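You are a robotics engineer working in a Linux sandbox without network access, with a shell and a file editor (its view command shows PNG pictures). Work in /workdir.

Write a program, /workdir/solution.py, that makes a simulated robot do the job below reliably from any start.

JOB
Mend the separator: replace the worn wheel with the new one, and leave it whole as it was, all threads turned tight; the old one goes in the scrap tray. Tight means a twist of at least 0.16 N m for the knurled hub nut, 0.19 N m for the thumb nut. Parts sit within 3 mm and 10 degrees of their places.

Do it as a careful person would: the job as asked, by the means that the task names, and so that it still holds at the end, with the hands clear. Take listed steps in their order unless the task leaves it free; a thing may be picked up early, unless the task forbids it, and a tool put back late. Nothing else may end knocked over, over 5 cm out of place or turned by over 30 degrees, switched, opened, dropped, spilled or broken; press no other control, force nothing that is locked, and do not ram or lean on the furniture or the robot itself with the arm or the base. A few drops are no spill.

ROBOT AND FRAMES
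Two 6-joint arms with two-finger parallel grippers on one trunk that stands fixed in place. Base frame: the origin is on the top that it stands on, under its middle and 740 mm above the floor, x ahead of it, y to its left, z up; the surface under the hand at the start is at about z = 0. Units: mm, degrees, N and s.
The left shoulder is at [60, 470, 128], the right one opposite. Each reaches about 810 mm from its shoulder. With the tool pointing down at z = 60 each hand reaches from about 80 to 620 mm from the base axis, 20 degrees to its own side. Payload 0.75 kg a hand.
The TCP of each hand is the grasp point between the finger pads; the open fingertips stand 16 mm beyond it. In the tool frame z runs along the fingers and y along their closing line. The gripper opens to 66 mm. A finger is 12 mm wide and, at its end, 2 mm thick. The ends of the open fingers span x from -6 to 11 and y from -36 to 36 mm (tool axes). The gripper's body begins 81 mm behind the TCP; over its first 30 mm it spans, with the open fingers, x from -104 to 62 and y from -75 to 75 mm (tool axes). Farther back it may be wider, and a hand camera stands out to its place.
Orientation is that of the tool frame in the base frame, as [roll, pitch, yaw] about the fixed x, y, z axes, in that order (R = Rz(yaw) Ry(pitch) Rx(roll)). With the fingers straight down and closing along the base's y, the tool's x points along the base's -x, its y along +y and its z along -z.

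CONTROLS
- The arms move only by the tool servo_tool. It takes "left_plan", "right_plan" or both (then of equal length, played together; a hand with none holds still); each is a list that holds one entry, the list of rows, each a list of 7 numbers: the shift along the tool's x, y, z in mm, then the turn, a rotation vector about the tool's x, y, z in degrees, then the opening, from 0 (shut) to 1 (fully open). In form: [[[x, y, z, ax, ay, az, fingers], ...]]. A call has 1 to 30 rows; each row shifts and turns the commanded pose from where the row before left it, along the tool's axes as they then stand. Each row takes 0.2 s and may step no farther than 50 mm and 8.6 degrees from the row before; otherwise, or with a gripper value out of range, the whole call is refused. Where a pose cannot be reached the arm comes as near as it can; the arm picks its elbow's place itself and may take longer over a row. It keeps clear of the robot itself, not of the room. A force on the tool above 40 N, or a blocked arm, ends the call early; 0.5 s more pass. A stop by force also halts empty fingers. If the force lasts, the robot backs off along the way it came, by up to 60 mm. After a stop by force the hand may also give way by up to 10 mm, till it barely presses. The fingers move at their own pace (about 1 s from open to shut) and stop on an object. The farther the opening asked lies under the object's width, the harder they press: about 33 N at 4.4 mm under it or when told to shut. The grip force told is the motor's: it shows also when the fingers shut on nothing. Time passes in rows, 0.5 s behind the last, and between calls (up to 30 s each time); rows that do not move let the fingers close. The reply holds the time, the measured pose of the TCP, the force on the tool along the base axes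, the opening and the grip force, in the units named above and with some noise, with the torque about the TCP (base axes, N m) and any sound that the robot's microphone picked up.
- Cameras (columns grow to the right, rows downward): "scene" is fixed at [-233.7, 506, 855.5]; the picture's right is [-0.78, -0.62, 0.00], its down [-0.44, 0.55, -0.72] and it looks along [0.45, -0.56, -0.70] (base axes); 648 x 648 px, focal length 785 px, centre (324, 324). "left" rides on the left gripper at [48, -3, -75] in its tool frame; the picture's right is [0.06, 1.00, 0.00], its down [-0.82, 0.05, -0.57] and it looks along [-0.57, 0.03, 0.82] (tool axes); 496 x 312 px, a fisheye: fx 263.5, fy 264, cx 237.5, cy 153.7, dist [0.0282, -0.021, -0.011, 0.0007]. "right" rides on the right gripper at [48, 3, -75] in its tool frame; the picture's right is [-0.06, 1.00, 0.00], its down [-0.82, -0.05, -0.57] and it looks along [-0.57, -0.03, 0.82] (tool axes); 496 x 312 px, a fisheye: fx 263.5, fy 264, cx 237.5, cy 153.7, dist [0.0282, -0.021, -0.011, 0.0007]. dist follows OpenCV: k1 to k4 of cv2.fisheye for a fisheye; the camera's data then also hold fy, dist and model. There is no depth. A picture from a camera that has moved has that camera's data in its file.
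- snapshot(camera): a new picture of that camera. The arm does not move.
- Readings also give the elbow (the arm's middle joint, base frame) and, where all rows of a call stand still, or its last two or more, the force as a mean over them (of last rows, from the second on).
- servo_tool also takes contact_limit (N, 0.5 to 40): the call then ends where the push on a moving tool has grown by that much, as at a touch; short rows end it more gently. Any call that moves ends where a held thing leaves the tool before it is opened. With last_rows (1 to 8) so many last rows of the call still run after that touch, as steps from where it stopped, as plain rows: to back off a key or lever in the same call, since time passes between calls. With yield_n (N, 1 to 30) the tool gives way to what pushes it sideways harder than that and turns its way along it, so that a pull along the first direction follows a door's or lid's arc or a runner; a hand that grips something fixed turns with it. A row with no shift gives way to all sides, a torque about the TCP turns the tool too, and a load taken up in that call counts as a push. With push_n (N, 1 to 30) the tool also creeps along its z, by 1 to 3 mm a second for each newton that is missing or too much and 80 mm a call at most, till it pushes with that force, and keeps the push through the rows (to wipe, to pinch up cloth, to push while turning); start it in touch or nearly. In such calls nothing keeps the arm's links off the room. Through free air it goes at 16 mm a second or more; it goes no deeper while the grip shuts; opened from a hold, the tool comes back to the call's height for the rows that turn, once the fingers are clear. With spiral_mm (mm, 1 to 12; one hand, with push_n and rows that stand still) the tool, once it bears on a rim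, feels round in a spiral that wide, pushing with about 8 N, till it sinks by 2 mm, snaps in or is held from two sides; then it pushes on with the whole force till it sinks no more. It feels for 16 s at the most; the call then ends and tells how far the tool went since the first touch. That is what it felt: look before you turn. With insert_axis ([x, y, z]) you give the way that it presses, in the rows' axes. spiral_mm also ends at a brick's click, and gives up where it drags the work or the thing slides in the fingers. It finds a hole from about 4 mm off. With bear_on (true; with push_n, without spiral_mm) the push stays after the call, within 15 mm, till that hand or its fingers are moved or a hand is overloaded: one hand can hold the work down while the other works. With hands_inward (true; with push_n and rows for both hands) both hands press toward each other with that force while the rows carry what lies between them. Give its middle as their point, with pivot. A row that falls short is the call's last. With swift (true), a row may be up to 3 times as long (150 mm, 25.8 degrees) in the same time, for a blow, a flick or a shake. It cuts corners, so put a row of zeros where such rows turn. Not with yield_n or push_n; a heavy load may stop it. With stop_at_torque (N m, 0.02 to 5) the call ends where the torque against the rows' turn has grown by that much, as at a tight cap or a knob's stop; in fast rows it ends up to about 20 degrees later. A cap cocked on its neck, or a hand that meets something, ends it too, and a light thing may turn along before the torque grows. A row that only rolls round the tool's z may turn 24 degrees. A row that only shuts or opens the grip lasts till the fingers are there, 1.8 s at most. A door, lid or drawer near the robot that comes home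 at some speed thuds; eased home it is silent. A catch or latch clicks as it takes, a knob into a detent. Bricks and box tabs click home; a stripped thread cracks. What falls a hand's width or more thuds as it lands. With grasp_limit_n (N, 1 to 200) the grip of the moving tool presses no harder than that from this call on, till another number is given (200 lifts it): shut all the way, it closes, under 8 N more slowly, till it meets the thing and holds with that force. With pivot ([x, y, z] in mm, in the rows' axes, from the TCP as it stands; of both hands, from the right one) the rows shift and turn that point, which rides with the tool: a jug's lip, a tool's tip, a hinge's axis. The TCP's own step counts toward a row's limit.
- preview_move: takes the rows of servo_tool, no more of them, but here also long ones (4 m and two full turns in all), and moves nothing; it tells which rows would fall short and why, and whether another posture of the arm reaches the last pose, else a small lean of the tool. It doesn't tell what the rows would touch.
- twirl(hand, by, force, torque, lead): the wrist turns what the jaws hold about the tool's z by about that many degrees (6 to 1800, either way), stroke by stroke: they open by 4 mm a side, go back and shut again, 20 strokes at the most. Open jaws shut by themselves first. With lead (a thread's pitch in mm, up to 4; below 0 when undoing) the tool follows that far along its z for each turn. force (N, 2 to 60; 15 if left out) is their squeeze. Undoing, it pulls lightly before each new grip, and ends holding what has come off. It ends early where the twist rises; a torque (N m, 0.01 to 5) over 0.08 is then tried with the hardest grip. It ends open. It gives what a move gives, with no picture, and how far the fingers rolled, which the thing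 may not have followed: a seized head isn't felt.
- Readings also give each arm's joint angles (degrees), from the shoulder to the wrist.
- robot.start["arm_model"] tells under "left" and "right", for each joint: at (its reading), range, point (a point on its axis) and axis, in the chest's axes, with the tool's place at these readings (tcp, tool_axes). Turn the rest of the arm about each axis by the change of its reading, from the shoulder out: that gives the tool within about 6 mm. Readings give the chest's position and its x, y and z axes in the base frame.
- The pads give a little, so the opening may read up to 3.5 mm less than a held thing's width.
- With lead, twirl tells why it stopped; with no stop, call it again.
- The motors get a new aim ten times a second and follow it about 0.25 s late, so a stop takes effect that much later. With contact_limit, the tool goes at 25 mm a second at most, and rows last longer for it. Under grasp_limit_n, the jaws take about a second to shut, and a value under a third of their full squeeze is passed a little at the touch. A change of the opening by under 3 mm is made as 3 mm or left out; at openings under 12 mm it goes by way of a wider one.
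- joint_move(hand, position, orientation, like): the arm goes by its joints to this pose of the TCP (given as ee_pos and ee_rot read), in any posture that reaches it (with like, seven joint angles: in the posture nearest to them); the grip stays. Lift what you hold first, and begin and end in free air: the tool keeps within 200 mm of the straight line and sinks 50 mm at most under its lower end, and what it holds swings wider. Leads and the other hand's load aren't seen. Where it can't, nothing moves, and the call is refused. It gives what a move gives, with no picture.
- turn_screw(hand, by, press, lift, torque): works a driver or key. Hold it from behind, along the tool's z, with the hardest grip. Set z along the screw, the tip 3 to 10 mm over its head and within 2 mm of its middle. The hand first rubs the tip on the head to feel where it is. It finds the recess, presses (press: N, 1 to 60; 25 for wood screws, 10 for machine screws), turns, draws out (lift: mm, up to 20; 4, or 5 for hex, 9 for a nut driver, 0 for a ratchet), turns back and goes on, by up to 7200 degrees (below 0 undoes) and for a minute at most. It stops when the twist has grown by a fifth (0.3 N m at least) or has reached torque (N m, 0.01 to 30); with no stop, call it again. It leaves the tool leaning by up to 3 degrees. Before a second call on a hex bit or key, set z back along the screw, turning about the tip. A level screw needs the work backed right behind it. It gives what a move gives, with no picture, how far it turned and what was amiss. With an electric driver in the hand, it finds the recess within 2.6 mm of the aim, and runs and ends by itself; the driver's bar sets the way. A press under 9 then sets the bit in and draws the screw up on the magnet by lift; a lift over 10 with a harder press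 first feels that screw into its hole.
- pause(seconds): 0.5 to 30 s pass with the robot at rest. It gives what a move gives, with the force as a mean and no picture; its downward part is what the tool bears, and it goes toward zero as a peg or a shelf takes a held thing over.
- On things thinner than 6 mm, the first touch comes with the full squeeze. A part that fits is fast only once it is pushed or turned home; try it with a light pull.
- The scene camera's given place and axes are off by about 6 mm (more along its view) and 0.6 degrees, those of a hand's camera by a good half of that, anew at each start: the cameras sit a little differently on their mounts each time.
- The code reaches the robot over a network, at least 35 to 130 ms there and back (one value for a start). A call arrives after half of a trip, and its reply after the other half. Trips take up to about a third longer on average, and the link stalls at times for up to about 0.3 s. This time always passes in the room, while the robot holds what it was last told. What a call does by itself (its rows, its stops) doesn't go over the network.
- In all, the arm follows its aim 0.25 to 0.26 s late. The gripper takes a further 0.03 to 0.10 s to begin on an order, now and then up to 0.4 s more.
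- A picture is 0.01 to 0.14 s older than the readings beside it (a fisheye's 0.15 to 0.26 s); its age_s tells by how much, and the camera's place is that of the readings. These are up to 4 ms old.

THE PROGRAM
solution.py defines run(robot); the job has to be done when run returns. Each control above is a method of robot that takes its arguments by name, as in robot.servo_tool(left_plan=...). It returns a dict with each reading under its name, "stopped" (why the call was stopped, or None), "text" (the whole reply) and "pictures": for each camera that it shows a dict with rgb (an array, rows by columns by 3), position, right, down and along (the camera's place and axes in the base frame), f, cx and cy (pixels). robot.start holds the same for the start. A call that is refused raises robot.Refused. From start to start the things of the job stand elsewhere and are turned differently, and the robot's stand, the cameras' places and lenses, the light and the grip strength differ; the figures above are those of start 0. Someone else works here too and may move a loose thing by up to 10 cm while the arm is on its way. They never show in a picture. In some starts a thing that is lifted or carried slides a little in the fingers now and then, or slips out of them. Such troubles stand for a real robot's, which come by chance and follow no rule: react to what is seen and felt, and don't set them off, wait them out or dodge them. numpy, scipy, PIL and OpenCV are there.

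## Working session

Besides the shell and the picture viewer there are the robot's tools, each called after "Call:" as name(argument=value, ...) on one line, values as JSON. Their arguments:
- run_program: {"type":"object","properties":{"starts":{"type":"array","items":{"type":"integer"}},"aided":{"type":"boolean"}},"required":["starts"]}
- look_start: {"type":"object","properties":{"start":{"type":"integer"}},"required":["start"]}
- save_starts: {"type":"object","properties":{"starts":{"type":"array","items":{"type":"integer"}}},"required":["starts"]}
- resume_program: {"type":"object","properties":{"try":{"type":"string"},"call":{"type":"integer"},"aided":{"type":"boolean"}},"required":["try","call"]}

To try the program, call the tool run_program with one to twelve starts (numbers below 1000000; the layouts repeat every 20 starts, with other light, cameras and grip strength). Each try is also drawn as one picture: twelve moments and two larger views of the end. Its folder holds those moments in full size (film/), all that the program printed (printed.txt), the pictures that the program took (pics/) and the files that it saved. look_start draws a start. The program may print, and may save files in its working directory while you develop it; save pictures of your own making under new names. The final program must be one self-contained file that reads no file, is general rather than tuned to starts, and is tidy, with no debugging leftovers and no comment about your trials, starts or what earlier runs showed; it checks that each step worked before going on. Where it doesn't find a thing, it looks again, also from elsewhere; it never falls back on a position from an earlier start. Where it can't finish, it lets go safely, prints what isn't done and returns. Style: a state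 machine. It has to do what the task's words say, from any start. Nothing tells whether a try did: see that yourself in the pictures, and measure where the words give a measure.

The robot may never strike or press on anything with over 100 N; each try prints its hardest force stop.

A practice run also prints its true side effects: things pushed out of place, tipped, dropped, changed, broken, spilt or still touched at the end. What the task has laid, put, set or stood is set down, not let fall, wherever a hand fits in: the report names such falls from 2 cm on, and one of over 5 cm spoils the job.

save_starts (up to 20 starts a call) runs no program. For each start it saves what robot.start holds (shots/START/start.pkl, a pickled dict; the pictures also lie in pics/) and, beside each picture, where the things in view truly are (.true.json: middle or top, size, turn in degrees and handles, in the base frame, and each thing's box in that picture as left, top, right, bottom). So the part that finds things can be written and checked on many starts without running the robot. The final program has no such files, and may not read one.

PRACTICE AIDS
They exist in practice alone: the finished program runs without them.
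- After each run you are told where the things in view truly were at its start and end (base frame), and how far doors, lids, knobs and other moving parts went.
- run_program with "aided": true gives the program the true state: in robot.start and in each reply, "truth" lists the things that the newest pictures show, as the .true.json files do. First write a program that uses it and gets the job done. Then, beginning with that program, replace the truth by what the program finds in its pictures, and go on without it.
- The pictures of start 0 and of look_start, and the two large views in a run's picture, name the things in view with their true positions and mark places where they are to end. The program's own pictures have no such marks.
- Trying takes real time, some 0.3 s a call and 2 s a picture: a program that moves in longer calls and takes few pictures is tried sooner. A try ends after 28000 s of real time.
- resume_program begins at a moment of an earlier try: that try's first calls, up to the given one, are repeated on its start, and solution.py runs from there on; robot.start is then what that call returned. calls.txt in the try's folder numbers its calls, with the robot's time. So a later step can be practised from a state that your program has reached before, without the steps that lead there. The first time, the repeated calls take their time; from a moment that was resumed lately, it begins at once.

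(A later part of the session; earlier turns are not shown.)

Call:
run_program(starts=[0,1,4,7,11,15], aided=true)

```text
start 0: the program ran to its end; ended at 608 s after 331 calls; force stops 0; side effects: none; picture: runs/011_start0/film.png
truly, at the start (base frame, mm): new wheel middle [160.0, -38.0, 11.0], turned -178.0 degrees; spacer collar middle [280.0, 60.0, 78.0], turned -90.0 degrees; wheel guard middle [280.0, 60.0, 125.0], turned -90.0 degrees; thumb nut middle [280.0, 112.0, 125.0], turned -90.0 degrees; thumb nut middle [280.0, 8.0, 125.0], turned -90.0 degrees; worn wheel middle [280.0, 60.0, 61.0], turned -90.0 degrees; scrap tray top [290.0, 320.0, 3.0], turned -90.0 degrees; scrap tray middle [290.0, 320.0, 15.0], turned -90.0 degrees; leaflet middle [493.0, 24.0, 133.0], turned -87.0 degrees
truly, at the end (base frame, mm): new wheel middle [159.0, -36.0, 11.0], turned -71.0 degrees; spacer collar middle [81.0, 244.0, 6.0], turned -90.0 degrees; wheel guard middle [142.0, 181.0, 13.0], turned -135.0 degrees; knurled hub nut middle [181.0, 301.0, 8.0], turned -47.0 degrees; thumb nut middle [163.0, 99.0, 8.0], turned -137.0 degrees; thumb nut middle [161.0, 40.0, 8.0], turned -139.0 degrees; worn wheel middle [287.0, 320.0, 15.0], turned -22.0 degrees; scrap tray top [290.0, 320.0, 3.0], turned -90.0 degrees; scrap tray middle [290.0, 320.0, 15.0], turned -90.0 degrees
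9.7,0.3,0.1,1.7]
   sight left new wheel -> [160.3,-38.3,0.1,16.5] T[161.,-39.]z0y-73t0 sup 0.81 d[0.3,0.3,0.1,-0.5,-0.5,-0.5] | sup 0.81 d[0.,-0.,-0.,-0.1,-0.1,-0.]
== fetch [new wheel] call 296 t 550
   sight left new wheel -> [160.2,-38.2,0.2,16.7] T[161.,-39.]z0y-73t0 sup 0.79 d[1.5,0.1,0.1,-0.6,-0.6,0.4] | sup 0.80 d[0.,-0.,-0.,-0.1,-0.1,2.2]
   lower [300] tcp [163.,-39.1,29.3] w 35 op 41.3 F [0.,0.8,1.3] Mz 0.03 err [0.9,0.7,0.1,0.2,-0.2,0.1]
   settle [306] err [1.3,-0.2,0.1,-0.,-0.3,-0.1]
   shut [307] tcp [163.5,-40.5,29.4] w 35 op 28.3 F [0.6,-3.6,-0.9] Mz 0.01 sq 32.8
== put_on [new wheel] call 308 t 565
   grip [0.6,0.7] off [4.4,-0.1,29.6] at [277.3,62.1,107.9,1.3] T[278.,60.]z109y-89t1 sup 0.69 d[-0.1,-0.,-0.6,-1.,-0.4,-0.5] | sup 0.69 d[-0.1,0.1,-0.4,-0.7,-0.4,-0.5]
   settle [312] err [0.1,0.,-1.1,0.,0.1,-0.2]
   lower [316] tcp [281.4,57.2,104.1] w 1 op 27.3 F [-0.3,1.,-4.3] Mz -0.03 load [279.1,61.4,74.5] STOP err [0.3,-1.2,27.5,0.1,0.,0.1]
   nudge [0,0,-3] [317] tcp [281.4,57.2,104.1] w 1 op 27.3 F [-2.9,2.,-0.3] Mz 0.04 load [279.1,61.4,74.6]
   roll 5 [318] tcp [281.8,57.4,104.] w 5 op 27.3 F [-1.2,1.3,0.3] Mz -0.02 load [279.2,61.5,74.5]
   roll -10 [319] tcp [281.,57.,103.8] w -4 op 27.3 F [-1.5,1.1,-1.3] Mz 0.05 load [278.9,61.4,74.3]
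   roll 17 [320] tcp [282.2,57.8,103.4] w 12 op 27.3 F [-0.2,1.5,-2.6] Mz -0.05 load [279.1,61.6,73.9]
   roll -24 [321] tcp [280.4,56.9,103.3] w -10 op 27.3 F [-1.9,0.5,0.3] Mz 0.01 load [278.8,61.6,73.8]
   lower [323] tcp [280.4,57.,101.1] w -11 op 27.3 F [-0.3,0.,-0.6] Mz 0.01 load [278.8,61.7,71.6] STOP err [-0.,0.1,24.6,-0.1,-0.,-0.]
put_on: the new wheel stops 21.6 mm above its seat
== finish [new wheel] call 323 t 591
== park [new wheel] call 323 t 591
   grip [0.7,0.4] off [4.9,0.1,29.7] at [157.9,-37.9,16.8,21.4] T[159.,-39.]z15y-69t4 sup 0.68 d[-0.2,0.5,-0.2,1.4,0.8,0.8] | sup 0.68 d[-0.2,0.5,-0.2,0.9,0.6,0.9]
   lower [326] tcp [162.,-39.6,31.] w 31 op 27.3 F [-0.8,-1.,0.5] Mz 0.04 load [158.6,-35.5,1.3] STOP err [0.3,1.5,10.2,1.3,0.4,3.2]
   sight left new wheel -> [158.8,-35.2,0.2,18.9] T[159.,-36.]z0y-71t0 sup 0.89 d[0.2,-1.2,0.2,-0.7,-0.6,-0.3] | sup 0.89 d[0.,-0.,-0.,-0.1,-0.1,2.2]
Not done: the new wheel isn't on its seat; the spacer collar isn't on its seat; the hub nut isn't on its seat; the wheel guard isn't on its seat; the right thumb nut isn't on its seat; the left thumb nut isn't on its seat.
drags [4.,-3.,0.,1.,2.,3.,0.,6.,-1.,1.,3.,2.,2.,6.,3.,1.,-2.,0.] END t 607.7 cpu 46

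start 1: the program ran to its end; ended at 502 s after 256 calls; force stops 0; side effects: none; picture: runs/011_start1/film.png
truly, at the start (base frame, mm): new wheel middle [105.0, 2.0, 11.0], turned 92.0 degrees; spacer collar middle [330.0, 60.0, 78.0], turned -90.0 degrees; wheel guard middle [330.0, 60.0, 125.0], turned -90.0 degrees; knurled hub nut middle [330.0, 60.0, 91.0], turned -90.0 degrees; thumb nut middle [330.0, 112.0, 125.0], turned -90.0 degrees; thumb nut middle [330.0, 8.0, 125.0], turned -90.0 degrees; worn wheel middle [330.0, 60.0, 61.0], turned -90.0 degrees; scrap tray top [340.0, 320.0, 3.0], turned -90.0 degrees; scrap tray middle [340.0, 320.0, 15.0], turned -90.0 degrees; leaflet middle [520.0, -7.0, 133.0], turned -80.0 degrees
truly, at the end (base frame, mm): new wheel middle [105.0, 2.0, 11.0], turned 92.0 degrees; spacer collar middle [150.0, 57.0, 6.0], turned -90.0 degrees; wheel guard middle [190.0, 178.0, 13.0], turned -135.0 degrees; knurled hub nut middle [208.0, -22.0, 8.0], turned 179.0 degrees; thumb nut middle [210.0, 99.0, 8.0], turned -138.0 degrees; thumb nut middle [212.0, 39.0, 8.0], turned -136.0 degrees; worn wheel middle [338.0, 317.0, 15.0], turned -23.0 degrees; scrap tray top [340.0, 320.0, 3.0], turned -90.0 degrees; scrap tray middle [340.0, 320.0, 15.0], turned -90.0 degrees; grip housing middle [390.0, 730.0, 53.0], turned -90.0 degrees; clamp ring middle [285.0, 710.0, 7.0], turned -90.0 degrees
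1.3,0.3] Mz 0.00 load [201.2,-24.,2.8] STOP err [-1.5,-2.2,11.8,0.6,-0.7,-0.3]
   sight left hub nut -> [200.,-24.5,0.5,116.5] T[208.,-22.]z0y179t0 sup 0.90 d[-0.2,0.5,0.5,0.,0.,-0.]
== lift_off [spacer collar] call 218 t 433
   lower [221] tcp [323.6,57.6,90.8] w 57 op 37.2 F [0.1,-0.2,0.7] Mz -0.01 err [-1.4,-0.3,-0.2,-0.2,0.2,0.1]
   settle [224] err [-0.3,-0.1,0.3,-0.,0.1,-0.]
   shut [225] tcp [324.8,57.6,91.8] w 57 op 23.9 F [-0.1,-0.7,-0.5] Mz 0.02 sq 32.9
== draw_off [spacer collar] call 225 t 449
== park [spacer collar] call 226 t 451
   grip [0.2,4.3] off [2.1,0.,19.2] at [144.2,55.3,23.1,-0.] T[151.,59.]z21y-90t1 sup 0.66 d[0.2,0.,0.6,-0.8,-4.2,-0.1]
   lower [229] tcp [146.1,54.9,20.] w 78 op 23.9 F [0.2,-0.2,1.2] Mz 0.00 load [142.9,54.8,0.9] STOP err [0.1,-2.8,10.,-1.,-1.2,-0.1]
   sight left spacer collar -> [142.7,55.5,-0.,-0.1] T[150.,57.]z0y-90t0 sup 0.91 d[-0.3,-0.3,-0.,-0.1,-0.2,-0.]
== lift_off [worn wheel] call 232 t 460
   lower [234] tcp [322.8,55.5,76.9] w -3 op 41.9 F [0.5,-0.2,4.3] Mz 0.05 err [-0.9,-0.3,-2.1,0.2,0.5,0.1]
   settle [240] err [-0.4,0.4,0.2,0.1,0.2,-0.2]
   shut [241] tcp [323.7,55.9,78.8] w -3 op 28.6 F [1.7,-1.6,0.] Mz 0.03 sq 32.7
== draw_off [worn wheel] call 241 t 474
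== scrap [worn wheel] call 242 t 477
   sight left scrap tray -> [332.,315.4,3.5,-0.3] T[340.,320.]z0y-90t0 sup 0.82 d[-0.9,-2.7,1.4,-0.,-0.2,-0.]
   grip [2.1,0.8] off [2.,0.,31.1] at [331.2,313.6,39.2,60.7] T[338.,317.]z38y-22t2 sup 0.76 d[0.5,-0.,-2.3,-0.1,0.8,-0.]
   lower [247] tcp [333.2,314.5,34.9] w 29 op 27.3 F [0.9,-0.5,2.8] Mz -0.04 load [331.6,314.4,3.8] STOP err [-0.4,-0.8,5.3,-0.4,0.1,-0.4]
   sight left worn wheel -> [330.9,315.,5.8,59.5] T[338.,317.]z4y-23t0 sup 0.80 d[0.9,-1.,-1.7,-0.5,-0.2,0.1]
   sight left scrap tray -> [332.5,318.,2.3,-0.3] T[340.,320.]z0y-90t0 sup 0.94 d[0.5,-1.3,-1.3,-0.1,-0.5,0.]
== fetch [new wheel] call 252 t 494
fetch: no hand gets at the new wheel
== recover [new wheel] call 252 t 494
== fetch [new wheel] call 253 t 495
fetch: no hand gets at the new wheel
== recover [new wheel] call 253 t 495
== fetch [new wheel] call 254 t 497
fetch: no hand gets at the new wheel
== finish [new wheel] call 254 t 497
Not done: the new wheel isn't on its seat; the spacer collar isn't on its seat; the hub nut isn't on its seat; the wheel guard isn't on its seat; the right thumb nut isn't on its seat; the left thumb nut isn't on its seat.
drags [2.,3.,4.,0.,3.,3.,3.,-2.,0.,2.,2.,2.,4.,1.,3.,-1.,2.,5.] END t 501.5 cpu 38

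start 4: the program ran to its end; ended at 1174 s after 648 calls; force stops 0; side effects: none; picture: runs/011_start4/film.png
truly, at the start (base frame, mm): new wheel middle [315.0, -177.0, 11.0], turned -176.0 degrees; wheel guard middle [330.0, 60.0, 125.0], turned -90.0 degrees; thumb nut middle [330.0, 112.0, 125.0], turned -90.0 degrees; thumb nut middle [330.0, 8.0, 125.0], turned -90.0 degrees; worn wheel middle [330.0, 60.0, 61.0], turned -90.0 degrees; scrap tray top [340.0, 320.0, 3.0], turned -90.0 degrees; scrap tray middle [340.0, 320.0, 15.0], turned -90.0 degrees; leaflet middle [558.0, 136.0, 133.0], turned -101.0 degrees
truly, at the end (base frame, mm): new wheel middle [330.0, 60.0, 61.0], turned -90.0 degrees; spacer collar middle [330.0, 60.0, 78.0], turned -90.0 degrees; wheel guard middle [330.0, 61.0, 124.0], turned -90.0 degrees; thumb nut middle [330.0, 112.0, 125.0], turned 113.0 degrees; thumb nut middle [330.0, 8.0, 125.0], turned 128.0 degrees; worn wheel middle [336.0, 318.0, 15.0], turned -23.0 degrees; scrap tray top [340.0, 320.0, 3.0], turned -90.0 degrees; scrap tray middle [340.0, 320.0, 15.0], turned -90.0 degrees; grip housing middle [390.0, 730.0, 53.0], turned -90.0 degrees; clamp ring middle [285.0, 710.0, 7.0], turned -90.0 degrees; leaflet middle [558.0, 136.0, 133.0], turned -101.0 degrees
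 F [1.6,0.6,0.6] Mz 0.04
   shut [604] tcp [324.,113.1,142.2] w 164 op 24.6 F [-0.3,0.3,1.7] Mz 0.02 sq 12.5
   roll -330 [605] tcp [324.2,112.9,141.2] w -166 op 24.6 F [0.4,-2.7,0.6] Mz 0.03
   shut [609] tcp [323.4,114.3,141.] w 165 op 24.9 F [2.7,-1.5,-0.1] Mz -0.03 sq 11.2
   roll -330 [610] tcp [322.8,114.,140.2] w -165 op 24.6 F [2.9,-3.6,-0.1] Mz 0.07
   shut [615] tcp [322.9,116.4,140.7] w 163 op 24.6 F [-1.4,1.2,3.3] Mz 0.02 sq 12.5
   roll -330 [616] tcp [321.6,115.4,139.9] w -166 op 24.6 F [-0.7,0.7,0.1] Mz 0.06
   shut [620] tcp [323.5,113.8,138.9] w 165 op 24.6 F [2.3,-1.9,0.9] Mz -0.03 sq 11.4
   roll -330 [621] tcp [323.6,113.2,138.5] w -60 op 24.6 F [1.1,-0.5,0.4] Mz -0.18 STOP
   shut [624] tcp [323.4,113.3,138.4] w 60 op 24.0 F [0.6,-0.4,1.6] Mz -0.06 sq 33.1
   roll -8 [625] tcp [323.3,113.4,138.4] w 54 op 24.0 F [0.,-0.6,-0.1] Mz 0.19
   roll -5 [626] tcp [323.3,113.4,138.4] w 48 op 24.0 F [-0.9,-0.7,0.1] Mz 0.26
   roll -2 [627] tcp [323.3,113.4,138.4] w 46 op 24.0 F [0.1,-1.3,0.5] Mz 0.25
   roll -3 [628] tcp [323.3,113.4,138.4] w 43 op 24.0 F [0.5,-0.8,-1.3] Mz 0.27
   roll -2 [629] tcp [323.4,113.4,138.4] w 41 op 24.0 F [-1.6,0.2,0.4] Mz 0.32
   roll -2 [630] tcp [323.4,113.5,138.4] w 38 op 24.3 F [-0.4,-0.7,-0.2] Mz 0.33
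   roll -4 [632] tcp [323.4,113.4,138.5] w 34 op 24.3 F [-0.5,-0.6,1.1] Mz 0.40
   roll -2 [634] tcp [323.5,113.5,138.5] w 31 op 24.3 F [-0.8,-1.2,0.4] Mz 0.43
   roll -2 [636] tcp [323.5,113.4,138.5] w 29 op 24.3 F [-1.2,-0.9,3.5] Mz 0.57
   roll -2 [638] tcp [323.3,113.6,138.4] w 27 op 24.3 F [0.2,-1.,-0.7] Mz 0.42
== check_seated [left thumb nut] call 641 t 1163
   seated left thumb nut -> -0.7036964960463052 T[330.,112.]z117y113t0 T[330.,8.]z117y128t0 sup 0.82 d[0.2,0.1,-0.7,0.4,0.2,-0.]
== inspect [left thumb nut] call 642 t 1163
   seated wheel guard -> -0.1524676951847539 T[330.,61.]z112y-90t0 sup 0.86 d[-0.1,1.,-0.2,-0.2,-0.2,0.]
   seated right thumb nut -> -0.3834189564678212 T[330.,112.]z117y113t0 T[330.,8.]z117y128t0 sup 0.97 d[-0.1,0.1,-0.4,0.5,0.9,-0.]
   seated left thumb nut -> -0.301663009918542 T[330.,112.]z117y113t0 T[330.,8.]z117y128t0 sup 1.00 d[-0.1,0.3,-0.3,-0.9,0.7,0.]
   sight left worn wheel -> [328.2,319.2,6.3,60.3] T[336.,318.]z4y-23t0 sup 0.87 d[-0.,0.1,0.1,-0.3,0.1,0.]
== finish [left thumb nut] call 646 t 1170
The separator is mended.
drags [1.,2.,5.,4.,-3.,-1.,3.,4.,3.,2.,2.,-1.,-1.,2.,1.,2.,-1.,-2.,5.,5.,4.,-1.,-0.,1.,3.,4.,4.,2.,1.,2.,6.,3.,2.,5.,3.,-2.,-2.,7.] END t 1173.9 cpu 61

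start 7: the program ran to its end; ended at 965 s after 552 calls; force stops 0; side effects: none; picture: runs/011_start7/film.png
truly, at the start (base frame, mm): new wheel middle [199.0, 147.0, 11.0], turned -30.0 degrees; spacer collar middle [330.0, 60.0, 78.0], turned -90.0 degrees; wheel guard middle [330.0, 60.0, 125.0], turned -90.0 degrees; thumb nut middle [330.0, 112.0, 125.0], turned -90.0 degrees; thumb nut middle [330.0, 8.0, 125.0], turned -90.0 degrees; worn wheel middle [330.0, 60.0, 61.0], turned -90.0 degrees; scrap tray top [340.0, 320.0, 3.0], turned -90.0 degrees; scrap tray middle [340.0, 320.0, 15.0], turned -90.0 degrees; leaflet middle [503.0, 10.0, 133.0], turned -94.0 degrees
truly, at the end (base frame, mm): new wheel middle [330.0, 60.0, 61.0], turned -90.0 degrees; spacer collar middle [330.0, 60.0, 78.0], turned -105.0 degrees; wheel guard middle [330.0, 61.0, 125.0], turned -90.0 degrees; thumb nut middle [260.0, 86.0, 8.0], turned 47.0 degrees; thumb nut middle [330.0, 8.0, 125.0], turned 134.0 degrees; worn wheel middle [338.0, 319.0, 15.0], turned -23.0 degrees; scrap tray middle [340.0, 320.0, 15.0], turned -90.0 degrees
1.5,-2.1,1.4] Mz 0.01 sq 13.1
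   roll -330 [485] tcp [334.2,9.5,142.2] w -165 op 24.6 F [1.2,-3.1,-1.] Mz 0.06
   shut [491] tcp [335.,8.1,144.] w 164 op 24.6 F [-2.7,2.1,0.1] Mz 0.03 sq 11.7
   roll -330 [492] tcp [335.5,8.6,143.2] w -166 op 24.6 F [-0.8,0.3,0.4] Mz 0.05
   shut [498] tcp [334.5,9.1,142.6] w 164 op 24.6 F [-1.5,1.6,-0.8] Mz 0.06 sq 12.6
   roll -330 [499] tcp [334.6,9.3,141.6] w -166 op 24.6 F [-2.6,4.5,-1.2] Mz 0.07
   shut [506] tcp [334.8,8.5,144.5] w 164 op 24.6 F [0.6,-1.,2.6] Mz 0.04 sq 12.6
   roll -330 [507] tcp [335.1,11.9,144.2] w -49 op 24.8 F [-2.3,4.,-0.5] Mz -0.16 STOP
   shut [514] tcp [335.2,9.5,136.6] w 60 op 24.6 F [1.9,-6.3,-0.6] Mz 0.09 sq 33.0
   roll -8 [515] tcp [335.2,9.4,136.6] w 53 op 24.6 F [1.1,-6.,0.6] Mz 0.44
   roll -2 [517] tcp [335.,9.4,136.7] w 50 op 24.8 F [1.1,-5.6,-1.5] Mz 0.39
   roll -3 [519] tcp [334.5,9.3,136.9] w 47 op 24.8 F [0.7,-4.5,-1.4] Mz 0.35
   roll -4 [521] tcp [334.6,9.2,136.9] w 43 op 24.8 F [1.6,-5.5,-0.2] Mz 0.30
   roll -2 [522] tcp [334.2,9.4,137.] w 40 op 24.6 F [2.1,-6.3,-0.2] Mz 0.25
   roll -3 [523] tcp [334.2,9.4,137.] w 38 op 24.6 F [0.5,-5.5,-0.3] Mz 0.29
   roll -2 [524] tcp [334.1,9.5,137.1] w 35 op 24.3 F [1.4,-3.9,0.4] Mz 0.14
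   roll -7 [525] tcp [333.7,9.9,137.2] w 28 op 24.0 F [1.9,-6.,1.7] Mz 0.36
   roll -3 [527] tcp [333.5,10.,137.3] w 25 op 24.3 F [0.8,-4.8,0.3] Mz 0.42
   roll -2 [529] tcp [333.2,10.2,137.3] w 23 op 24.3 F [2.9,-7.5,0.] Mz 0.42
== check_seated [right thumb nut] call 532 t 926
   seated right thumb nut -> -0.052189116663413415 T[211.,61.]z0y-142t0 T[330.,8.]z117y134t0 sup 0.96 d[0.1,-0.1,-0.1,0.1,-0.1,-0.]
== fetch [left thumb nut] call 533 t 926
   sight left left thumb nut -> [215.4,60.6,-0.2,157.1] T[211.,61.]z0y-142t0 T[330.,8.]z117y134t0 sup 0.88 d[-0.,-0.2,-0.3,0.1,0.2,-0.]
   lower [538] tcp [212.8,61.,22.6] w -134 op 37.3 F [-0.2,0.,1.] Mz -0.01 err [-2.,0.1,0.3,-0.2,-0.,-0.3]
   settle [544] err [-0.3,-0.4,-0.,-0.1,0.1,0.1]
   shut [545] tcp [214.7,60.2,22.6] w -133 op 24.8 F [-0.3,1.6,0.6] Mz -0.02 sq 33.6
== put_on [left thumb nut] call 546 t 947
   [548 servo_tool] stopped in row 11 (left hand): the held thing left the tool; the commanded pose is now the measured one
put_on: the left thumb nut has slipped out of the fingers
== finish [left thumb nut] call 549 t 958
Not done: the left thumb nut isn't on its seat.
drags [3.,3.,2.,1.,1.,-1.,3.,4.,2.,3.,4.,1.,3.,2.,4.,3.,3.,2.,1.,-0.,-0.,-4.,1.,3.,4.,1.,4.,3.,-0.,1.,-0.] END t 965.4 cpu 52

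start 11: the program ran to its end; ended at 467 s after 254 calls; force stops 0; side effects: none; picture: runs/011_start11/film.png
truly, at the start (base frame, mm): new wheel middle [379.0, -141.0, 11.0], turned -127.0 degrees; wheel guard middle [330.0, 60.0, 125.0], turned -90.0 degrees; thumb nut middle [330.0, 112.0, 125.0], turned -90.0 degrees; thumb nut middle [330.0, 8.0, 125.0], turned -90.0 degrees; worn wheel middle [330.0, 60.0, 61.0], turned -90.0 degrees; scrap tray top [340.0, 320.0, 3.0], turned -90.0 degrees; scrap tray middle [340.0, 320.0, 15.0], turned -90.0 degrees; leaflet middle [581.0, 58.0, 133.0], turned -88.0 degrees
truly, at the end (base frame, mm): new wheel middle [379.0, -141.0, 11.0], turned -127.0 degrees; spacer collar middle [211.0, -15.0, 6.0], turned 158.0 degrees; wheel guard middle [190.0, 182.0, 13.0], turned 180.0 degrees; knurled hub nut middle [157.0, 100.0, 8.0], turned -47.0 degrees; thumb nut middle [211.0, 101.0, 8.0], turned -137.0 degrees; thumb nut middle [209.0, 39.0, 8.0], turned -138.0 degrees; worn wheel middle [132.0, 19.0, 11.0], turned -23.0 degrees; scrap tray top [340.0, 320.0, 3.0], turned -90.0 degrees; scrap tray middle [340.0, 320.0, 15.0], turned -90.0 degrees; grip housing middle [390.0, 730.0, 53.0], turned -90.0 degrees; clamp ring middle [285.0, 710.0, 7.0], turned -90.0 degrees
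p [338.6,65.2,86.5] w 56 op 37.0 F [1.1,-0.8,0.8] Mz 0.01 err [-1.2,0.3,-4.5,0.4,0.6,-0.1]
   settle [218] err [1.2,-0.7,0.6,-0.1,-0.6,-0.1]
   shut [219] tcp [340.6,64.7,91.] w 56 op 23.8 F [-2.4,3.1,-0.1] Mz -0.04 sq 33.0
== draw_off [spacer collar] call 219 t 410
== park [spacer collar] call 220 t 412
   grip [0.1,4.8] off [3.4,0.1,18.9] at [218.7,-14.9,21.,-89.5] T[210.,-18.]z20y160t1 sup 0.76 d[0.1,-0.1,0.1,-4.8,-0.4,0.]
   lower [223] tcp [218.8,-16.,20.5] w -18 op 22.4 F [-0.2,2.6,0.4] Mz -0.03 load [219.,-11.2,1.9] STOP err [1.4,4.,10.9,-0.3,-0.6,-0.3]
   sight left spacer collar -> [218.5,-11.2,-0.2,-90.2] T[211.,-15.]z0y158t0 sup 0.91 d[0.5,-0.,-0.2,-0.3,-0.1,-0.]
== lift_off [worn wheel] call 226 t 424
   lower [228] tcp [336.7,63.3,78.8] w -4 op 42.4 F [0.9,-0.3,0.4] Mz -0.03 err [-1.9,0.6,-0.2,-0.1,0.4,-0.1]
   settle [234] err [0.4,-1.5,1.3,-0.4,-0.2,-0.]
   shut [235] tcp [339.3,61.6,79.4] w -4 op 28.6 F [-0.7,0.6,1.1] Mz -0.01 sq 33.6
== draw_off [worn wheel] call 235 t 436
draw_off: the worn wheel sticks
== recover [worn wheel] call 236 t 437
== park [worn wheel] call 237 t 440
   grip [0.4,1.] off [2.1,0.,29.4] at [143.6,23.1,21.6,59.7] T[135.,20.]z21y-25t2 sup 0.82 d[2.1,0.1,-0.1,0.2,-1.3,0.] | sup 0.82 d[2.,0.,-0.,0.1,-1.,0.]
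   lower [240] tcp [142.,24.3,28.9] w 80 op 27.4 F [0.1,-0.2,-1.1] Mz 0.01 load [139.7,24.3,-0.5] STOP err [2.1,-0.6,8.6,-0.,-0.7,0.3]
   sight left worn wheel -> [139.5,24.4,-0.3,60.3] T[132.,21.]z0y-24t0 sup 0.84 d[-0.3,0.1,-0.3,-0.4,-0.2,-0.]
== fetch [worn wheel] call 243 t 450
   sight left worn wheel -> [139.7,23.6,-0.7,60.3] T[132.,21.]z0y-24t0 sup 0.86 d[0.3,-0.8,-0.3,-0.5,-0.2,-0.]
   lower [247] tcp [142.7,23.2,28.1] w 79 op 41.4 F [-0.7,-0.2,1.3] Mz 0.01 err [0.5,-0.4,-0.3,-0.,-0.1,-0.3]
   settle [247] err [0.5,-0.4,-0.3,-0.,-0.1,-0.3]
   shut [248] tcp [142.5,23.6,27.8] w 80 op 27.4 F [-0.7,0.4,4.2] Mz -0.04 sq 32.7
== scrap [worn wheel] call 249 t 458
   [250 servo_tool] stopped in row 4 (left hand): the held thing left the tool; the commanded pose is now the measured one
scrap: the worn wheel has slipped out of the fingers
== finish [worn wheel] call 251 t 460
Not done: the worn wheel isn't in the scrap tray; the new wheel isn't on its seat; the spacer collar isn't on its seat; the hub nut isn't on its seat; the wheel guard isn't on its seat; the right thumb nut isn't on its seat; the left thumb nut isn't on its seat.
drags [7.,3.,2.,-2.,4.,1.,3.,1.,5.,2.,1.,1.,0.,-2.,2.,5.,2.,2.] END t 467.4 cpu 34

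start 15: the program ran to its end; ended at 583 s after 314 calls; force stops 0; side effects: none; picture: runs/011_start15/film.png
truly, at the start (base frame, mm): new wheel middle [243.0, 193.0, 11.0], turned -20.0 degrees; wheel guard middle [230.0, 60.0, 125.0], turned -90.0 degrees; thumb nut middle [230.0, 112.0, 125.0], turned -90.0 degrees; thumb nut middle [230.0, 8.0, 125.0], turned -90.0 degrees; worn wheel middle [230.0, 60.0, 61.0], turned -90.0 degrees; scrap tray top [240.0, 320.0, 3.0], turned -90.0 degrees; scrap tray middle [240.0, 320.0, 15.0], turned -90.0 degrees; grip housing middle [290.0, 730.0, 53.0], turned -90.0 degrees; leaflet middle [507.0, 68.0, 133.0], turned -88.0 degrees; clamp ring middle [185.0, 710.0, 7.0], turned -90.0 degrees
truly, at the end (base frame, mm): new wheel middle [125.0, -56.0, 11.0], turned -72.0 degrees; spacer collar middle [51.0, 104.0, 6.0], turned -47.0 degrees; wheel guard middle [53.0, 225.0, 13.0], turned -92.0 degrees; knurled hub nut middle [108.0, 62.0, 8.0], turned 88.0 degrees; thumb nut middle [111.0, 124.0, 8.0], turned 133.0 degrees; thumb nut middle [130.0, 180.0, 8.0], turned 89.0 degrees; worn wheel middle [238.0, 318.0, 15.0], turned -24.0 degrees; scrap tray top [240.0, 320.0, 3.0], turned -90.0 degrees; scrap tray middle [240.0, 320.0, 15.0], turned -90.0 degrees
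28.6] w 39 op 28.6 F [0.8,-3.2,0.] Mz -0.03 sq 33.7
== put_on [new wheel] call 275 t 524
   [276 servo_tool] stopped in row 6 (left hand): the held thing left the tool; the commanded pose is now the measured one
put_on: the new wheel has slipped out of the fingers
== recover [new wheel] call 277 t 528
== find [new wheel] call 279 t 529
   sight left new wheel -> [137.8,-43.7,-0.6,22.] T[126.,-51.]z0y-67t0 sup 0.85 d[0.6,-0.9,-0.6,-0.3,-0.4,9.4] | sup 0.84 d[0.,-0.,-0.1,-0.1,-0.1,0.2]
== fetch [new wheel] call 283 t 534
   sight left new wheel -> [138.,-43.8,-0.4,23.3] T[126.,-51.]z0y-67t0 sup 0.77 d[0.2,-0.,0.2,-0.7,-0.8,1.2] | sup 0.78 d[0.,-0.,-0.,-0.1,-0.2,0.1]
   lower [287] tcp [140.3,-43.5,28.] w 45 op 41.5 F [-0.1,1.8,6.6] Mz -0.06 err [0.3,1.8,-0.5,0.4,0.,0.2]
   settle [288] err [-0.1,0.1,-0.8,-0.1,0.,0.2]
   shut [289] tcp [139.7,-45.3,27.8] w 45 op 28.6 F [-0.5,3.8,1.8] Mz 0.00 sq 32.7
== put_on [new wheel] call 290 t 545
   grip [0.6,1.2] off [2.6,0.1,28.4] at [236.3,72.6,108.,3.6] T[228.,62.]z109y-88t0 sup 0.73 d[-0.,0.3,-0.3,-1.1,-1.1,0.1] | sup 0.74 d[-0.1,0.4,-0.2,-0.8,-0.8,0.1]
   settle [299] err [-0.2,1.4,0.4,0.5,0.2,0.]
   lower [303] tcp [239.9,68.,84.8] w 7 op 27.5 F [0.,0.4,-2.] Mz 0.01 load [238.3,70.9,56.5] STOP err [0.,-0.5,9.5,0.2,-0.1,0.3]
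   nudge [0,0,-3] [304] tcp [239.9,68.,84.6] w 7 op 27.5 F [1.2,1.7,0.5] Mz -0.03 load [238.3,70.9,56.3]
   roll 5 [305] tcp [240.3,68.1,85.2] w 11 op 27.5 F [0.6,1.4,2.3] Mz -0.11 load [238.5,70.8,56.8]
   lower [306] tcp [240.4,68.1,85.2] w 11 op 27.5 F [1.1,-0.6,-1.2] Mz 0.01 load [238.6,70.8,56.8] STOP err [0.1,0.,9.8,-0.1,0.1,0.2]
put_on: the new wheel stops 6.8 mm above its seat
== finish [new wheel] call 306 t 566
== park [new wheel] call 306 t 566
   grip [0.6,1.1] off [2.8,0.,28.4] at [135.6,-47.4,14.2,21.7] T[124.,-56.]z12y-70t3 sup 0.76 d[-0.2,0.1,0.,-0.1,0.2,-1.] | sup 0.75 d[-0.2,0.1,0.,-0.1,0.1,-0.9]
   lower [309] tcp [139.2,-50.8,29.4] w 34 op 27.5 F [-0.4,-1.4,0.1] Mz -0.07 load [136.9,-47.9,1.1] STOP err [-1.3,0.4,10.,0.8,0.1,2.7]
   sight left new wheel -> [136.6,-48.,0.6,18.1] T[125.,-56.]z0y-72t0 sup 0.80 d[1.2,-0.,0.6,-0.8,-0.7,-0.9] | sup 0.80 d[0.,-0.,0.,-0.2,-0.1,-0.]
Not done: the new wheel isn't on its seat; the spacer collar isn't on its seat; the hub nut isn't on its seat; the wheel guard isn't on its seat; the right thumb nut isn't on its seat; the left thumb nut isn't on its seat.
drags [3.,4.,1.,2.,3.,-1.,4.,-1.,0.,1.,1.,3.,3.,1.,6.,1.,3.,1.] END t 583.3 cpu 56
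```

```bash
cd /workdir && grep -E "^top|Cpu|python" /tmp/top.txt | head -40 | cut -c1-130; for s in 0 1 4 7 11 15; do echo "--- $s"; grep -E "left the tool|slipped|sticks|badly|can't|isn't seen|stops|hasn't|missed|met some|   grip " runs/011_start$s/printed.txt | cut -c1-110; done
```

```text
top - 11:27:00 up  3:13,  0 users,  load average: 0.80, 0.63, 0.52
%Cpu(s):  2.2 us,  2.2 sy,  0.0 ni, 91.1 id,  0.0 wa,  0.0 hi,  2.2 si,  2.2 st 
  443 root      20   0   41104  25488   5548 S   0.0   0.6   1:25.55 python3.13
top - 11:29:00 up  3:15,  0 users,  load average: 1.19, 0.74, 0.56
%Cpu(s): 23.8 us,  1.8 sy,  0.0 ni, 72.6 id,  0.1 wa,  0.0 hi,  0.0 si,  1.6 st 
 2917 agent     20   0  457616 149736  50436 S  10.6   3.7   0:12.68 python3.13
 2923 agent     20   0  435740 127584  50284 S   9.8   3.1   0:11.76 python3.13
 2920 agent     20   0  438220 130216  50448 R   9.6   3.2   0:11.56 python3.13
 2911 agent     20   0  431508 123324  50280 S   7.7   3.0   0:09.22 python3.13
 2939 agent     20   0  430404 122424  50376 S   5.6   3.0   0:06.75 python3.13
 2935 agent     20   0  430688 122708  50384 S   5.2   3.0   0:06.22 python3.13
  443 root      20   0   41104  25492   5548 S   0.8   0.6   1:26.53 python3.13
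 2913 agent     20   0   18780  15028   8692 S   0.2   0.4   0:00.25 python3.13
 2914 agent     20   0   18820  15176   8796 S   0.2   0.4   0:00.25 python3.13
 2908 agent     20   0   18868  15176   8756 S   0.2   0.4   0:00.24 python3.13
 2912 agent     20   0   19420  15716   8768 S   0.2   0.4   0:00.23 python3.13
 2932 agent     20   0   18936  15044   8744 S   0.1   0.4   0:00.16 python3.13
 2936 agent     20   0   18780  15088   8784 S   0.1   0.4   0:00.14 python3.13
top - 11:31:00 up  3:17,  0 users,  load average: 0.52, 0.72, 0.58
%Cpu(s): 27.1 us,  1.6 sy,  0.0 ni, 69.2 id,  0.0 wa,  0.0 hi,  0.1 si,  2.0 st 
 2939 agent     20   0  523712 144524  52852 S  11.5   3.5   0:20.52 python3.13
 2935 agent     20   0  542256 163132  52924 S   9.9   4.0   0:18.09 python3.13
 2911 agent     20   0  528908 149760  52756 S   9.5   3.7   0:20.61 python3.13
 2917 agent     20   0  538836 159680  52912 S   8.2   3.9   0:22.49 python3.13
 2920 agent     20   0  523892 144788  52924 S   7.9   3.5   0:21.05 python3.13
 2923 agent     20   0  523832 144448  52640 S   6.3   3.5   0:19.36 python3.13
  443 root      20   0   41104  25492   5548 S   0.8   0.6   1:27.50 python3.13
 2908 agent     20   0   18868  15184   8756 S   0.4   0.4   0:00.70 python3.13
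 2932 agent     20   0   20020  16316   8744 S   0.4   0.4   0:00.62 python3.13
 2912 agent     20   0   19420  15720   8768 S   0.4   0.4   0:00.68 python3.13
 2913 agent     20   0   18936  15132   8692 S   0.4   0.4   0:00.68 python3.13
 2914 agent     20   0   18820  15228   8796 S   0.4   0.4   0:00.68 python3.13
 2936 agent     20   0   18936  15124   8784 S   0.3   0.4   0:00.55 python3.13
top - 11:33:00 up  3:19,  0 users,  load average: 0.37, 0.57, 0.54
%Cpu(s):  5.3 us,  1.4 sy,  0.0 ni, 91.8 id,  0.0 wa,  0.0 hi,  0.1 si,  1.4 st 
 2917 agent     20   0  538836 159824  52912 S   2.6   3.9   0:25.62 python3.13
 2935 agent     20   0  542256 163256  52924 S   2.0   4.0   0:20.47 python3.13
 2911 agent     20   0  528908 149876  52756 S   1.5   3.7   0:22.45 python3.13
 2923 agent     20   0  523832 144556  52640 S   1.4   3.5   0:21.05 python3.13
  443 root      20   0   41104  25492   5548 S   0.8   0.6   1:28.47 python3.13
--- 0
   grip [0.4,2.2] off [2.4,-0.1,22.9] at [161.5,101.9,24.3,163.8] T[163.,99.]z24y-137t0 T[280.,8.]z117y-90t0 s
   grip [0.2,1.5] off [-0.7,-0.1,22.7] at [159.8,40.3,26.6,169.5] T[163.,99.]z0y-137t0 T[161.,38.]z25y-139t1 s
   grip [0.7,0.1] off [2.1,0.2,30.8] at [140.3,179.5,24.6,-44.6] T[142.,178.]z24y-135t1 sup 0.75 d[0.2,0.1,0.5
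   grip [2.1,2.4] off [1.3,0.,18.9] at [175.8,299.3,26.5,-102.6] T[181.,297.]z26y-47t1 sup 0.96 d[0.6,0.1,5.3,
   grip [0.3,4.3] off [3.,-0.,18.7] at [79.8,241.,22.9,-0.3] T[83.,240.]z23y-91t1 sup 0.74 d[-0.3,-0.,0.6,-0.8
draw_off: the worn wheel sticks
   grip [1.,1.6] off [0.4,0.1,30.] at [84.9,-102.8,19.5,14.9] T[85.,-104.]z15y-69t3 sup 0.82 d[1.2,-1.,-0.3,-1
   grip [2.,1.] off [2.6,-0.,31.] at [282.7,318.9,37.6,60.8] T[286.,316.]z37y-22t2 sup 0.72 d[-0.1,-0.2,1.,-1.
   grip [0.3,0.9] off [3.3,0.,28.7] at [276.7,61.4,107.1,0.2] T[278.,59.]z108y-90t1 sup 0.68 d[0.3,-0.6,-0.3,-
put_on: the new wheel stops 22.7 mm above its seat
   grip [0.2,0.3] off [4.2,0.,28.8] at [160.,-39.5,25.9,21.5] T[161.,-41.]z25y-69t3 sup 0.68 d[-0.7,0.8,-0.,1.
   grip [0.6,0.7] off [4.4,-0.1,29.6] at [277.3,62.1,107.9,1.3] T[278.,60.]z109y-89t1 sup 0.69 d[-0.1,-0.,-0.6
put_on: the new wheel stops 21.6 mm above its seat
   grip [0.7,0.4] off [4.9,0.1,29.7] at [157.9,-37.9,16.8,21.4] T[159.,-39.]z15y-69t4 sup 0.68 d[-0.2,0.5,-0.2
--- 1
   grip [0.5,1.6] off [0.4,-0.1,23.] at [206.6,93.,27.6,158.7] T[214.,95.]z27y-137t1 T[330.,8.]z117y-90t0 sup 
   grip [1.6,1.3] off [0.5,-0.1,20.9] at [204.8,36.6,29.3,165.] T[210.,99.]z0y-138t0 T[212.,38.]z28y-136t0 sup
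   grip [0.3,0.4] off [3.1,0.5,31.8] at [183.8,176.4,22.3,-44.4] T[190.,178.]z22y-134t0 sup 0.76 d[0.7,0.1,0.5
   grip [2.4,3.1] off [3.2,0.,18.6] at [205.4,-24.5,31.3,117.4] T[212.,-24.]z28y-180t1 sup 0.90 d[-0.1,0.,6.7,
   grip [0.2,4.3] off [2.1,0.,19.2] at [144.2,55.3,23.1,-0.] T[151.,59.]z21y-90t1 sup 0.66 d[0.2,0.,0.6,-0.8,-
   grip [2.1,0.8] off [2.,0.,31.1] at [331.2,313.6,39.2,60.7] T[338.,317.]z38y-22t2 sup 0.76 d[0.5,-0.,-2.3,-0
--- 4
   grip [0.4,1.2] off [0.3,-0.1,22.9] at [206.8,101.3,24.5,158.5] T[213.,100.]z25y-139t1 T[330.,8.]z117y-90t0 
   grip [0.9,1.6] off [-0.1,-0.1,21.6] at [205.1,158.9,24.6,165.4] T[210.,99.]z0y-139t0 T[211.,158.]z25y-137t1
   grip [0.1,0.3] off [3.9,-0.2,31.6] at [148.3,40.7,22.9,45.2] T[154.,41.]z23y-45t1 sup 0.76 d[0.5,0.1,0.9,-0
   grip [0.5,1.6] off [1.5,0.2,20.5] at [262.8,197.5,25.8,117.8] T[268.,196.]z26y179t1 sup 0.69 d[-1.3,-1.4,5.
   grip [0.3,0.1] off [2.9,0.,18.7] at [206.1,220.3,23.9,0.2] T[213.,220.]z25y-90t1 sup 0.53 d[0.3,-0.,0.1,-0.
draw_off: the worn wheel sticks
   grip [0.3,1.1] off [2.6,0.1,29.3] at [230.6,-62.4,23.7,-29.2] T[235.,-63.]z23y-114t2 sup 0.79 d[0.2,-1.5,-0
   grip [0.1,0.4] off [1.4,0.,29.1] at [328.6,320.,39.9,61.5] T[336.,319.]z39y-22t1 sup 0.68 d[-0.8,0.1,1.1,0.
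   grip [0.4,0.3] off [1.9,-0.,29.4] at [226.2,-63.2,18.1,-177.5] T[230.,-65.]z18y92t1 sup 0.68 d[0.7,-0.7,-0.
   grip [0.,0.7] off [1.8,0.,29.] at [323.5,61.2,106.3,-6.5] T[329.,59.]z107y-96t1 sup 0.76 d[0.,0.1,-0.1,0.7,
   grip [0.2,0.2] off [1.9,0.1,18.8] at [321.4,61.3,104.6,0.] T[328.,60.]z105y-90t1 sup 0.75 d[-0.7,-0.,1.8,-1
   grip [1.,0.7] off [-0.3,0.1,22.] at [327.6,61.7,105.8,122.8] T[334.,60.]z104y-177t2 sup 0.88 d[0.1,-0.6,-0.
   grip [0.7,0.3] off [4.7,0.,30.8] at [325.2,61.2,141.2,0.7] T[332.,59.]z140y-90t1 sup 0.74 d[0.3,0.4,0.2,-0.
   grip [0.,0.5] off [1.6,-0.,22.5] at [322.8,10.1,140.8,104.6] T[210.,99.]z0y-139t0 T[329.,9.]z140y162t1 sup 
start_thread: the right thumb nut hasn't taken its thread
   grip [0.7,3.8] off [-0.2,-0.,21.8] at [203.7,160.9,16.6,-89.6] T[210.,99.]z0y-139t0 T[210.,160.]z15y-29t7 s
   grip [1.2,0.4] off [0.8,0.,23.7] at [323.8,10.7,141.8,104.7] T[210.,99.]z0y-139t0 T[330.,9.]z141y165t1 sup 
   grip [0.5,0.3] off [0.1,0.1,23.] at [321.9,114.,141.9,111.1] T[328.,113.]z142y174t1 T[330.,8.]z117y128t0 su
--- 7
   grip [1.,1.8] off [1.3,0.1,21.5] at [217.3,63.2,24.7,157.9] T[213.,63.]z24y-142t0 T[330.,8.]z117y-90t0 sup 
   grip [0.3,1.7] off [2.,-0.1,22.8] at [216.,0.4,25.8,75.6] T[211.,61.]z0y-142t0 T[211.,1.]z24y136t1 sup 0.98
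   grip [0.3,0.1] off [1.8,-0.2,31.2] at [136.,19.8,22.5,0.] T[131.,21.]z20y-90t1 sup 0.76 d[0.1,-0.2,0.7,0.2,
   [198 servo_tool] stopped in row 10 (left hand): the held thing left the tool; the commanded pose is now the
park: the hub nut has slipped out of the fingers
   grip [0.1,3.5] off [2.4,0.,19.1] at [216.2,221.2,23.8,0.] T[212.,223.]z24y-90t1 sup 0.67 d[-0.1,0.,0.1,-0.8
   grip [2.1,1.9] off [3.2,0.,31.1] at [342.,316.6,41.4,60.3] T[340.,316.]z40y-23t3 sup 0.74 d[0.1,-0.,-2.,-0.
   grip [0.4,1.] off [1.9,0.1,28.6] at [332.9,58.7,106.,1.7] T[328.,58.]z107y-89t0 sup 0.73 d[0.1,-0.,-0.4,-1.
put_on: the new wheel stops 7.1 mm above its seat
   grip [0.5,1.3] off [1.4,0.1,28.5] at [217.9,139.3,27.8,-23.7] T[213.,141.]z29y-114t1 sup 0.75 d[0.1,-0.4,0.
   grip [0.3,1.3] off [0.8,0.1,28.7] at [333.8,60.8,105.1,1.] T[329.,60.]z106y-90t0 sup 0.74 d[0.2,-0.1,0.,-1.
   grip [0.1,0.3] off [2.1,0.2,19.1] at [332.2,60.4,105.,0.3] T[328.,59.]z105y-104t0 sup 0.66 d[-0.9,0.1,1.3,-
   grip [0.6,0.1] off [-0.2,0.1,21.6] at [337.3,62.,107.6,124.3] T[333.,61.]z107y97t1 sup 0.99 d[0.5,-1.7,1.3,
   grip [0.2,0.4] off [2.6,0.,31.3] at [333.6,61.,142.9,0.4] T[329.,60.]z141y-90t1 sup 0.73 d[-0.2,0.1,0.2,-0.
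   grip [1.2,0.4] off [2.3,0.1,21.3] at [336.3,11.1,142.3,106.1] T[211.,61.]z0y-142t0 T[332.,9.]z142y166t0 sup
the right thumb nut sits badly in the fingers
   grip [1.4,0.9] off [2.7,0.1,21.1] at [214.,119.3,24.,-89.] T[211.,61.]z0y-142t0 T[210.,120.]z24y-12t0 sup 1
   grip [0.1,0.4] off [0.3,0.1,22.6] at [333.4,7.8,144.1,105.3] T[211.,61.]z0y-142t0 T[329.,7.]z143y-178t0 sup
   [548 servo_tool] stopped in row 11 (left hand): the held thing left the tool; the commanded pose is now the
put_on: the left thumb nut has slipped out of the fingers
--- 11
   grip [0.2,1.8] off [2.3,-0.1,22.3] at [220.5,103.,26.5,157.3] T[213.,99.]z27y-137t0 T[330.,8.]z117y-90t0 su
   grip [0.8,1.8] off [1.6,-0.,21.7] at [218.3,44.9,27.4,164.7] T[211.,101.]z0y-137t0 T[211.,41.]z27y-138t0 su
   grip [1.,0.3] off [2.9,-0.3,30.5] at [198.6,183.7,23.1,-89.3] T[192.,181.]z24y180t1 sup 0.79 d[-0.4,-0.6,0.
   [203 servo_tool] stopped in row 30 (left hand): the held thing left the tool; the commanded pose is now the
park: the hub nut has slipped out of the fingers
   grip [0.1,4.8] off [3.4,0.1,18.9] at [218.7,-14.9,21.,-89.5] T[210.,-18.]z20y160t1 sup 0.76 d[0.1,-0.1,0.1,
draw_off: the worn wheel sticks
   grip [0.4,1.] off [2.1,0.,29.4] at [143.6,23.1,21.6,59.7] T[135.,20.]z21y-25t2 sup 0.82 d[2.1,0.1,-0.1,0.2,
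   [250 servo_tool] stopped in row 4 (left hand): the held thing left the tool; the commanded pose is now the 
scrap: the worn wheel has slipped out of the fingers
--- 15
   grip [1.7,2.8] off [1.2,0.,24.2] at [119.2,128.2,23.9,80.1] T[111.,120.]z23y133t2 T[230.,8.]z117y-90t0 sup 
   grip [0.2,1.5] off [1.7,-0.1,22.3] at [137.3,187.,28.3,39.8] T[111.,124.]z0y133t0 T[131.,179.]z28y89t1 sup 
   grip [1.,0.1] off [2.7,-0.1,30.5] at [58.9,229.3,23.,0.1] T[55.,223.]z23y-92t1 sup 0.74 d[0.,-0.2,0.7,0.2,0
   grip [2.8,2.4] off [2.4,-0.1,18.2] at [119.,70.8,28.2,38.4] T[110.,64.]z27y89t1 sup 0.94 d[-1.6,1.7,5.1,-1.
   grip [inf,inf] off [2.9,0.,16.9] at [58.9,110.1,21.7,45.1] T[52.,104.]z22y-47t0 sup 0.64 d[-0.5,-0.1,-0.1,-
   grip [0.3,0.2] off [0.4,-0.,28.7] at [236.5,325.3,37.2,62.1] T[236.,314.]z38y-24t2 sup 0.71 d[1.2,-0.1,1.2,
   grip [7.3,1.4] off [2.8,0.2,36.3] at [142.4,-46.4,4.7,-22.2] T[130.,-55.]z4y-114t2 sup 0.76 d[0.4,0.,-7.2,-
   grip [0.2,0.8] off [2.5,0.1,29.2] at [236.,71.6,105.1,2.6] T[228.,61.]z105y-90t1 sup 0.74 d[0.,0.1,-0.7,-1.
put_on: the new wheel stops 6.8 mm above its seat
   grip [0.4,0.8] off [2.3,0.,29.4] at [140.8,-53.9,25.3,21.6] T[129.,-62.]z25y-70t0 sup 0.72 d[0.2,-0.4,-0.6,
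   [276 servo_tool] stopped in row 6 (left hand): the held thing left the tool; the commanded pose is now the 
put_on: the new wheel has slipped out of the fingers
   grip [0.6,1.2] off [2.6,0.1,28.4] at [236.3,72.6,108.,3.6] T[228.,62.]z109y-88t0 sup 0.73 d[-0.,0.3,-0.3,-1
put_on: the new wheel stops 6.8 mm above its seat
   grip [0.6,1.1] off [2.8,0.,28.4] at [135.6,-47.4,14.2,21.7] T[124.,-56.]z12y-70t3 sup 0.76 d[-0.2,0.1,0.,-0
```

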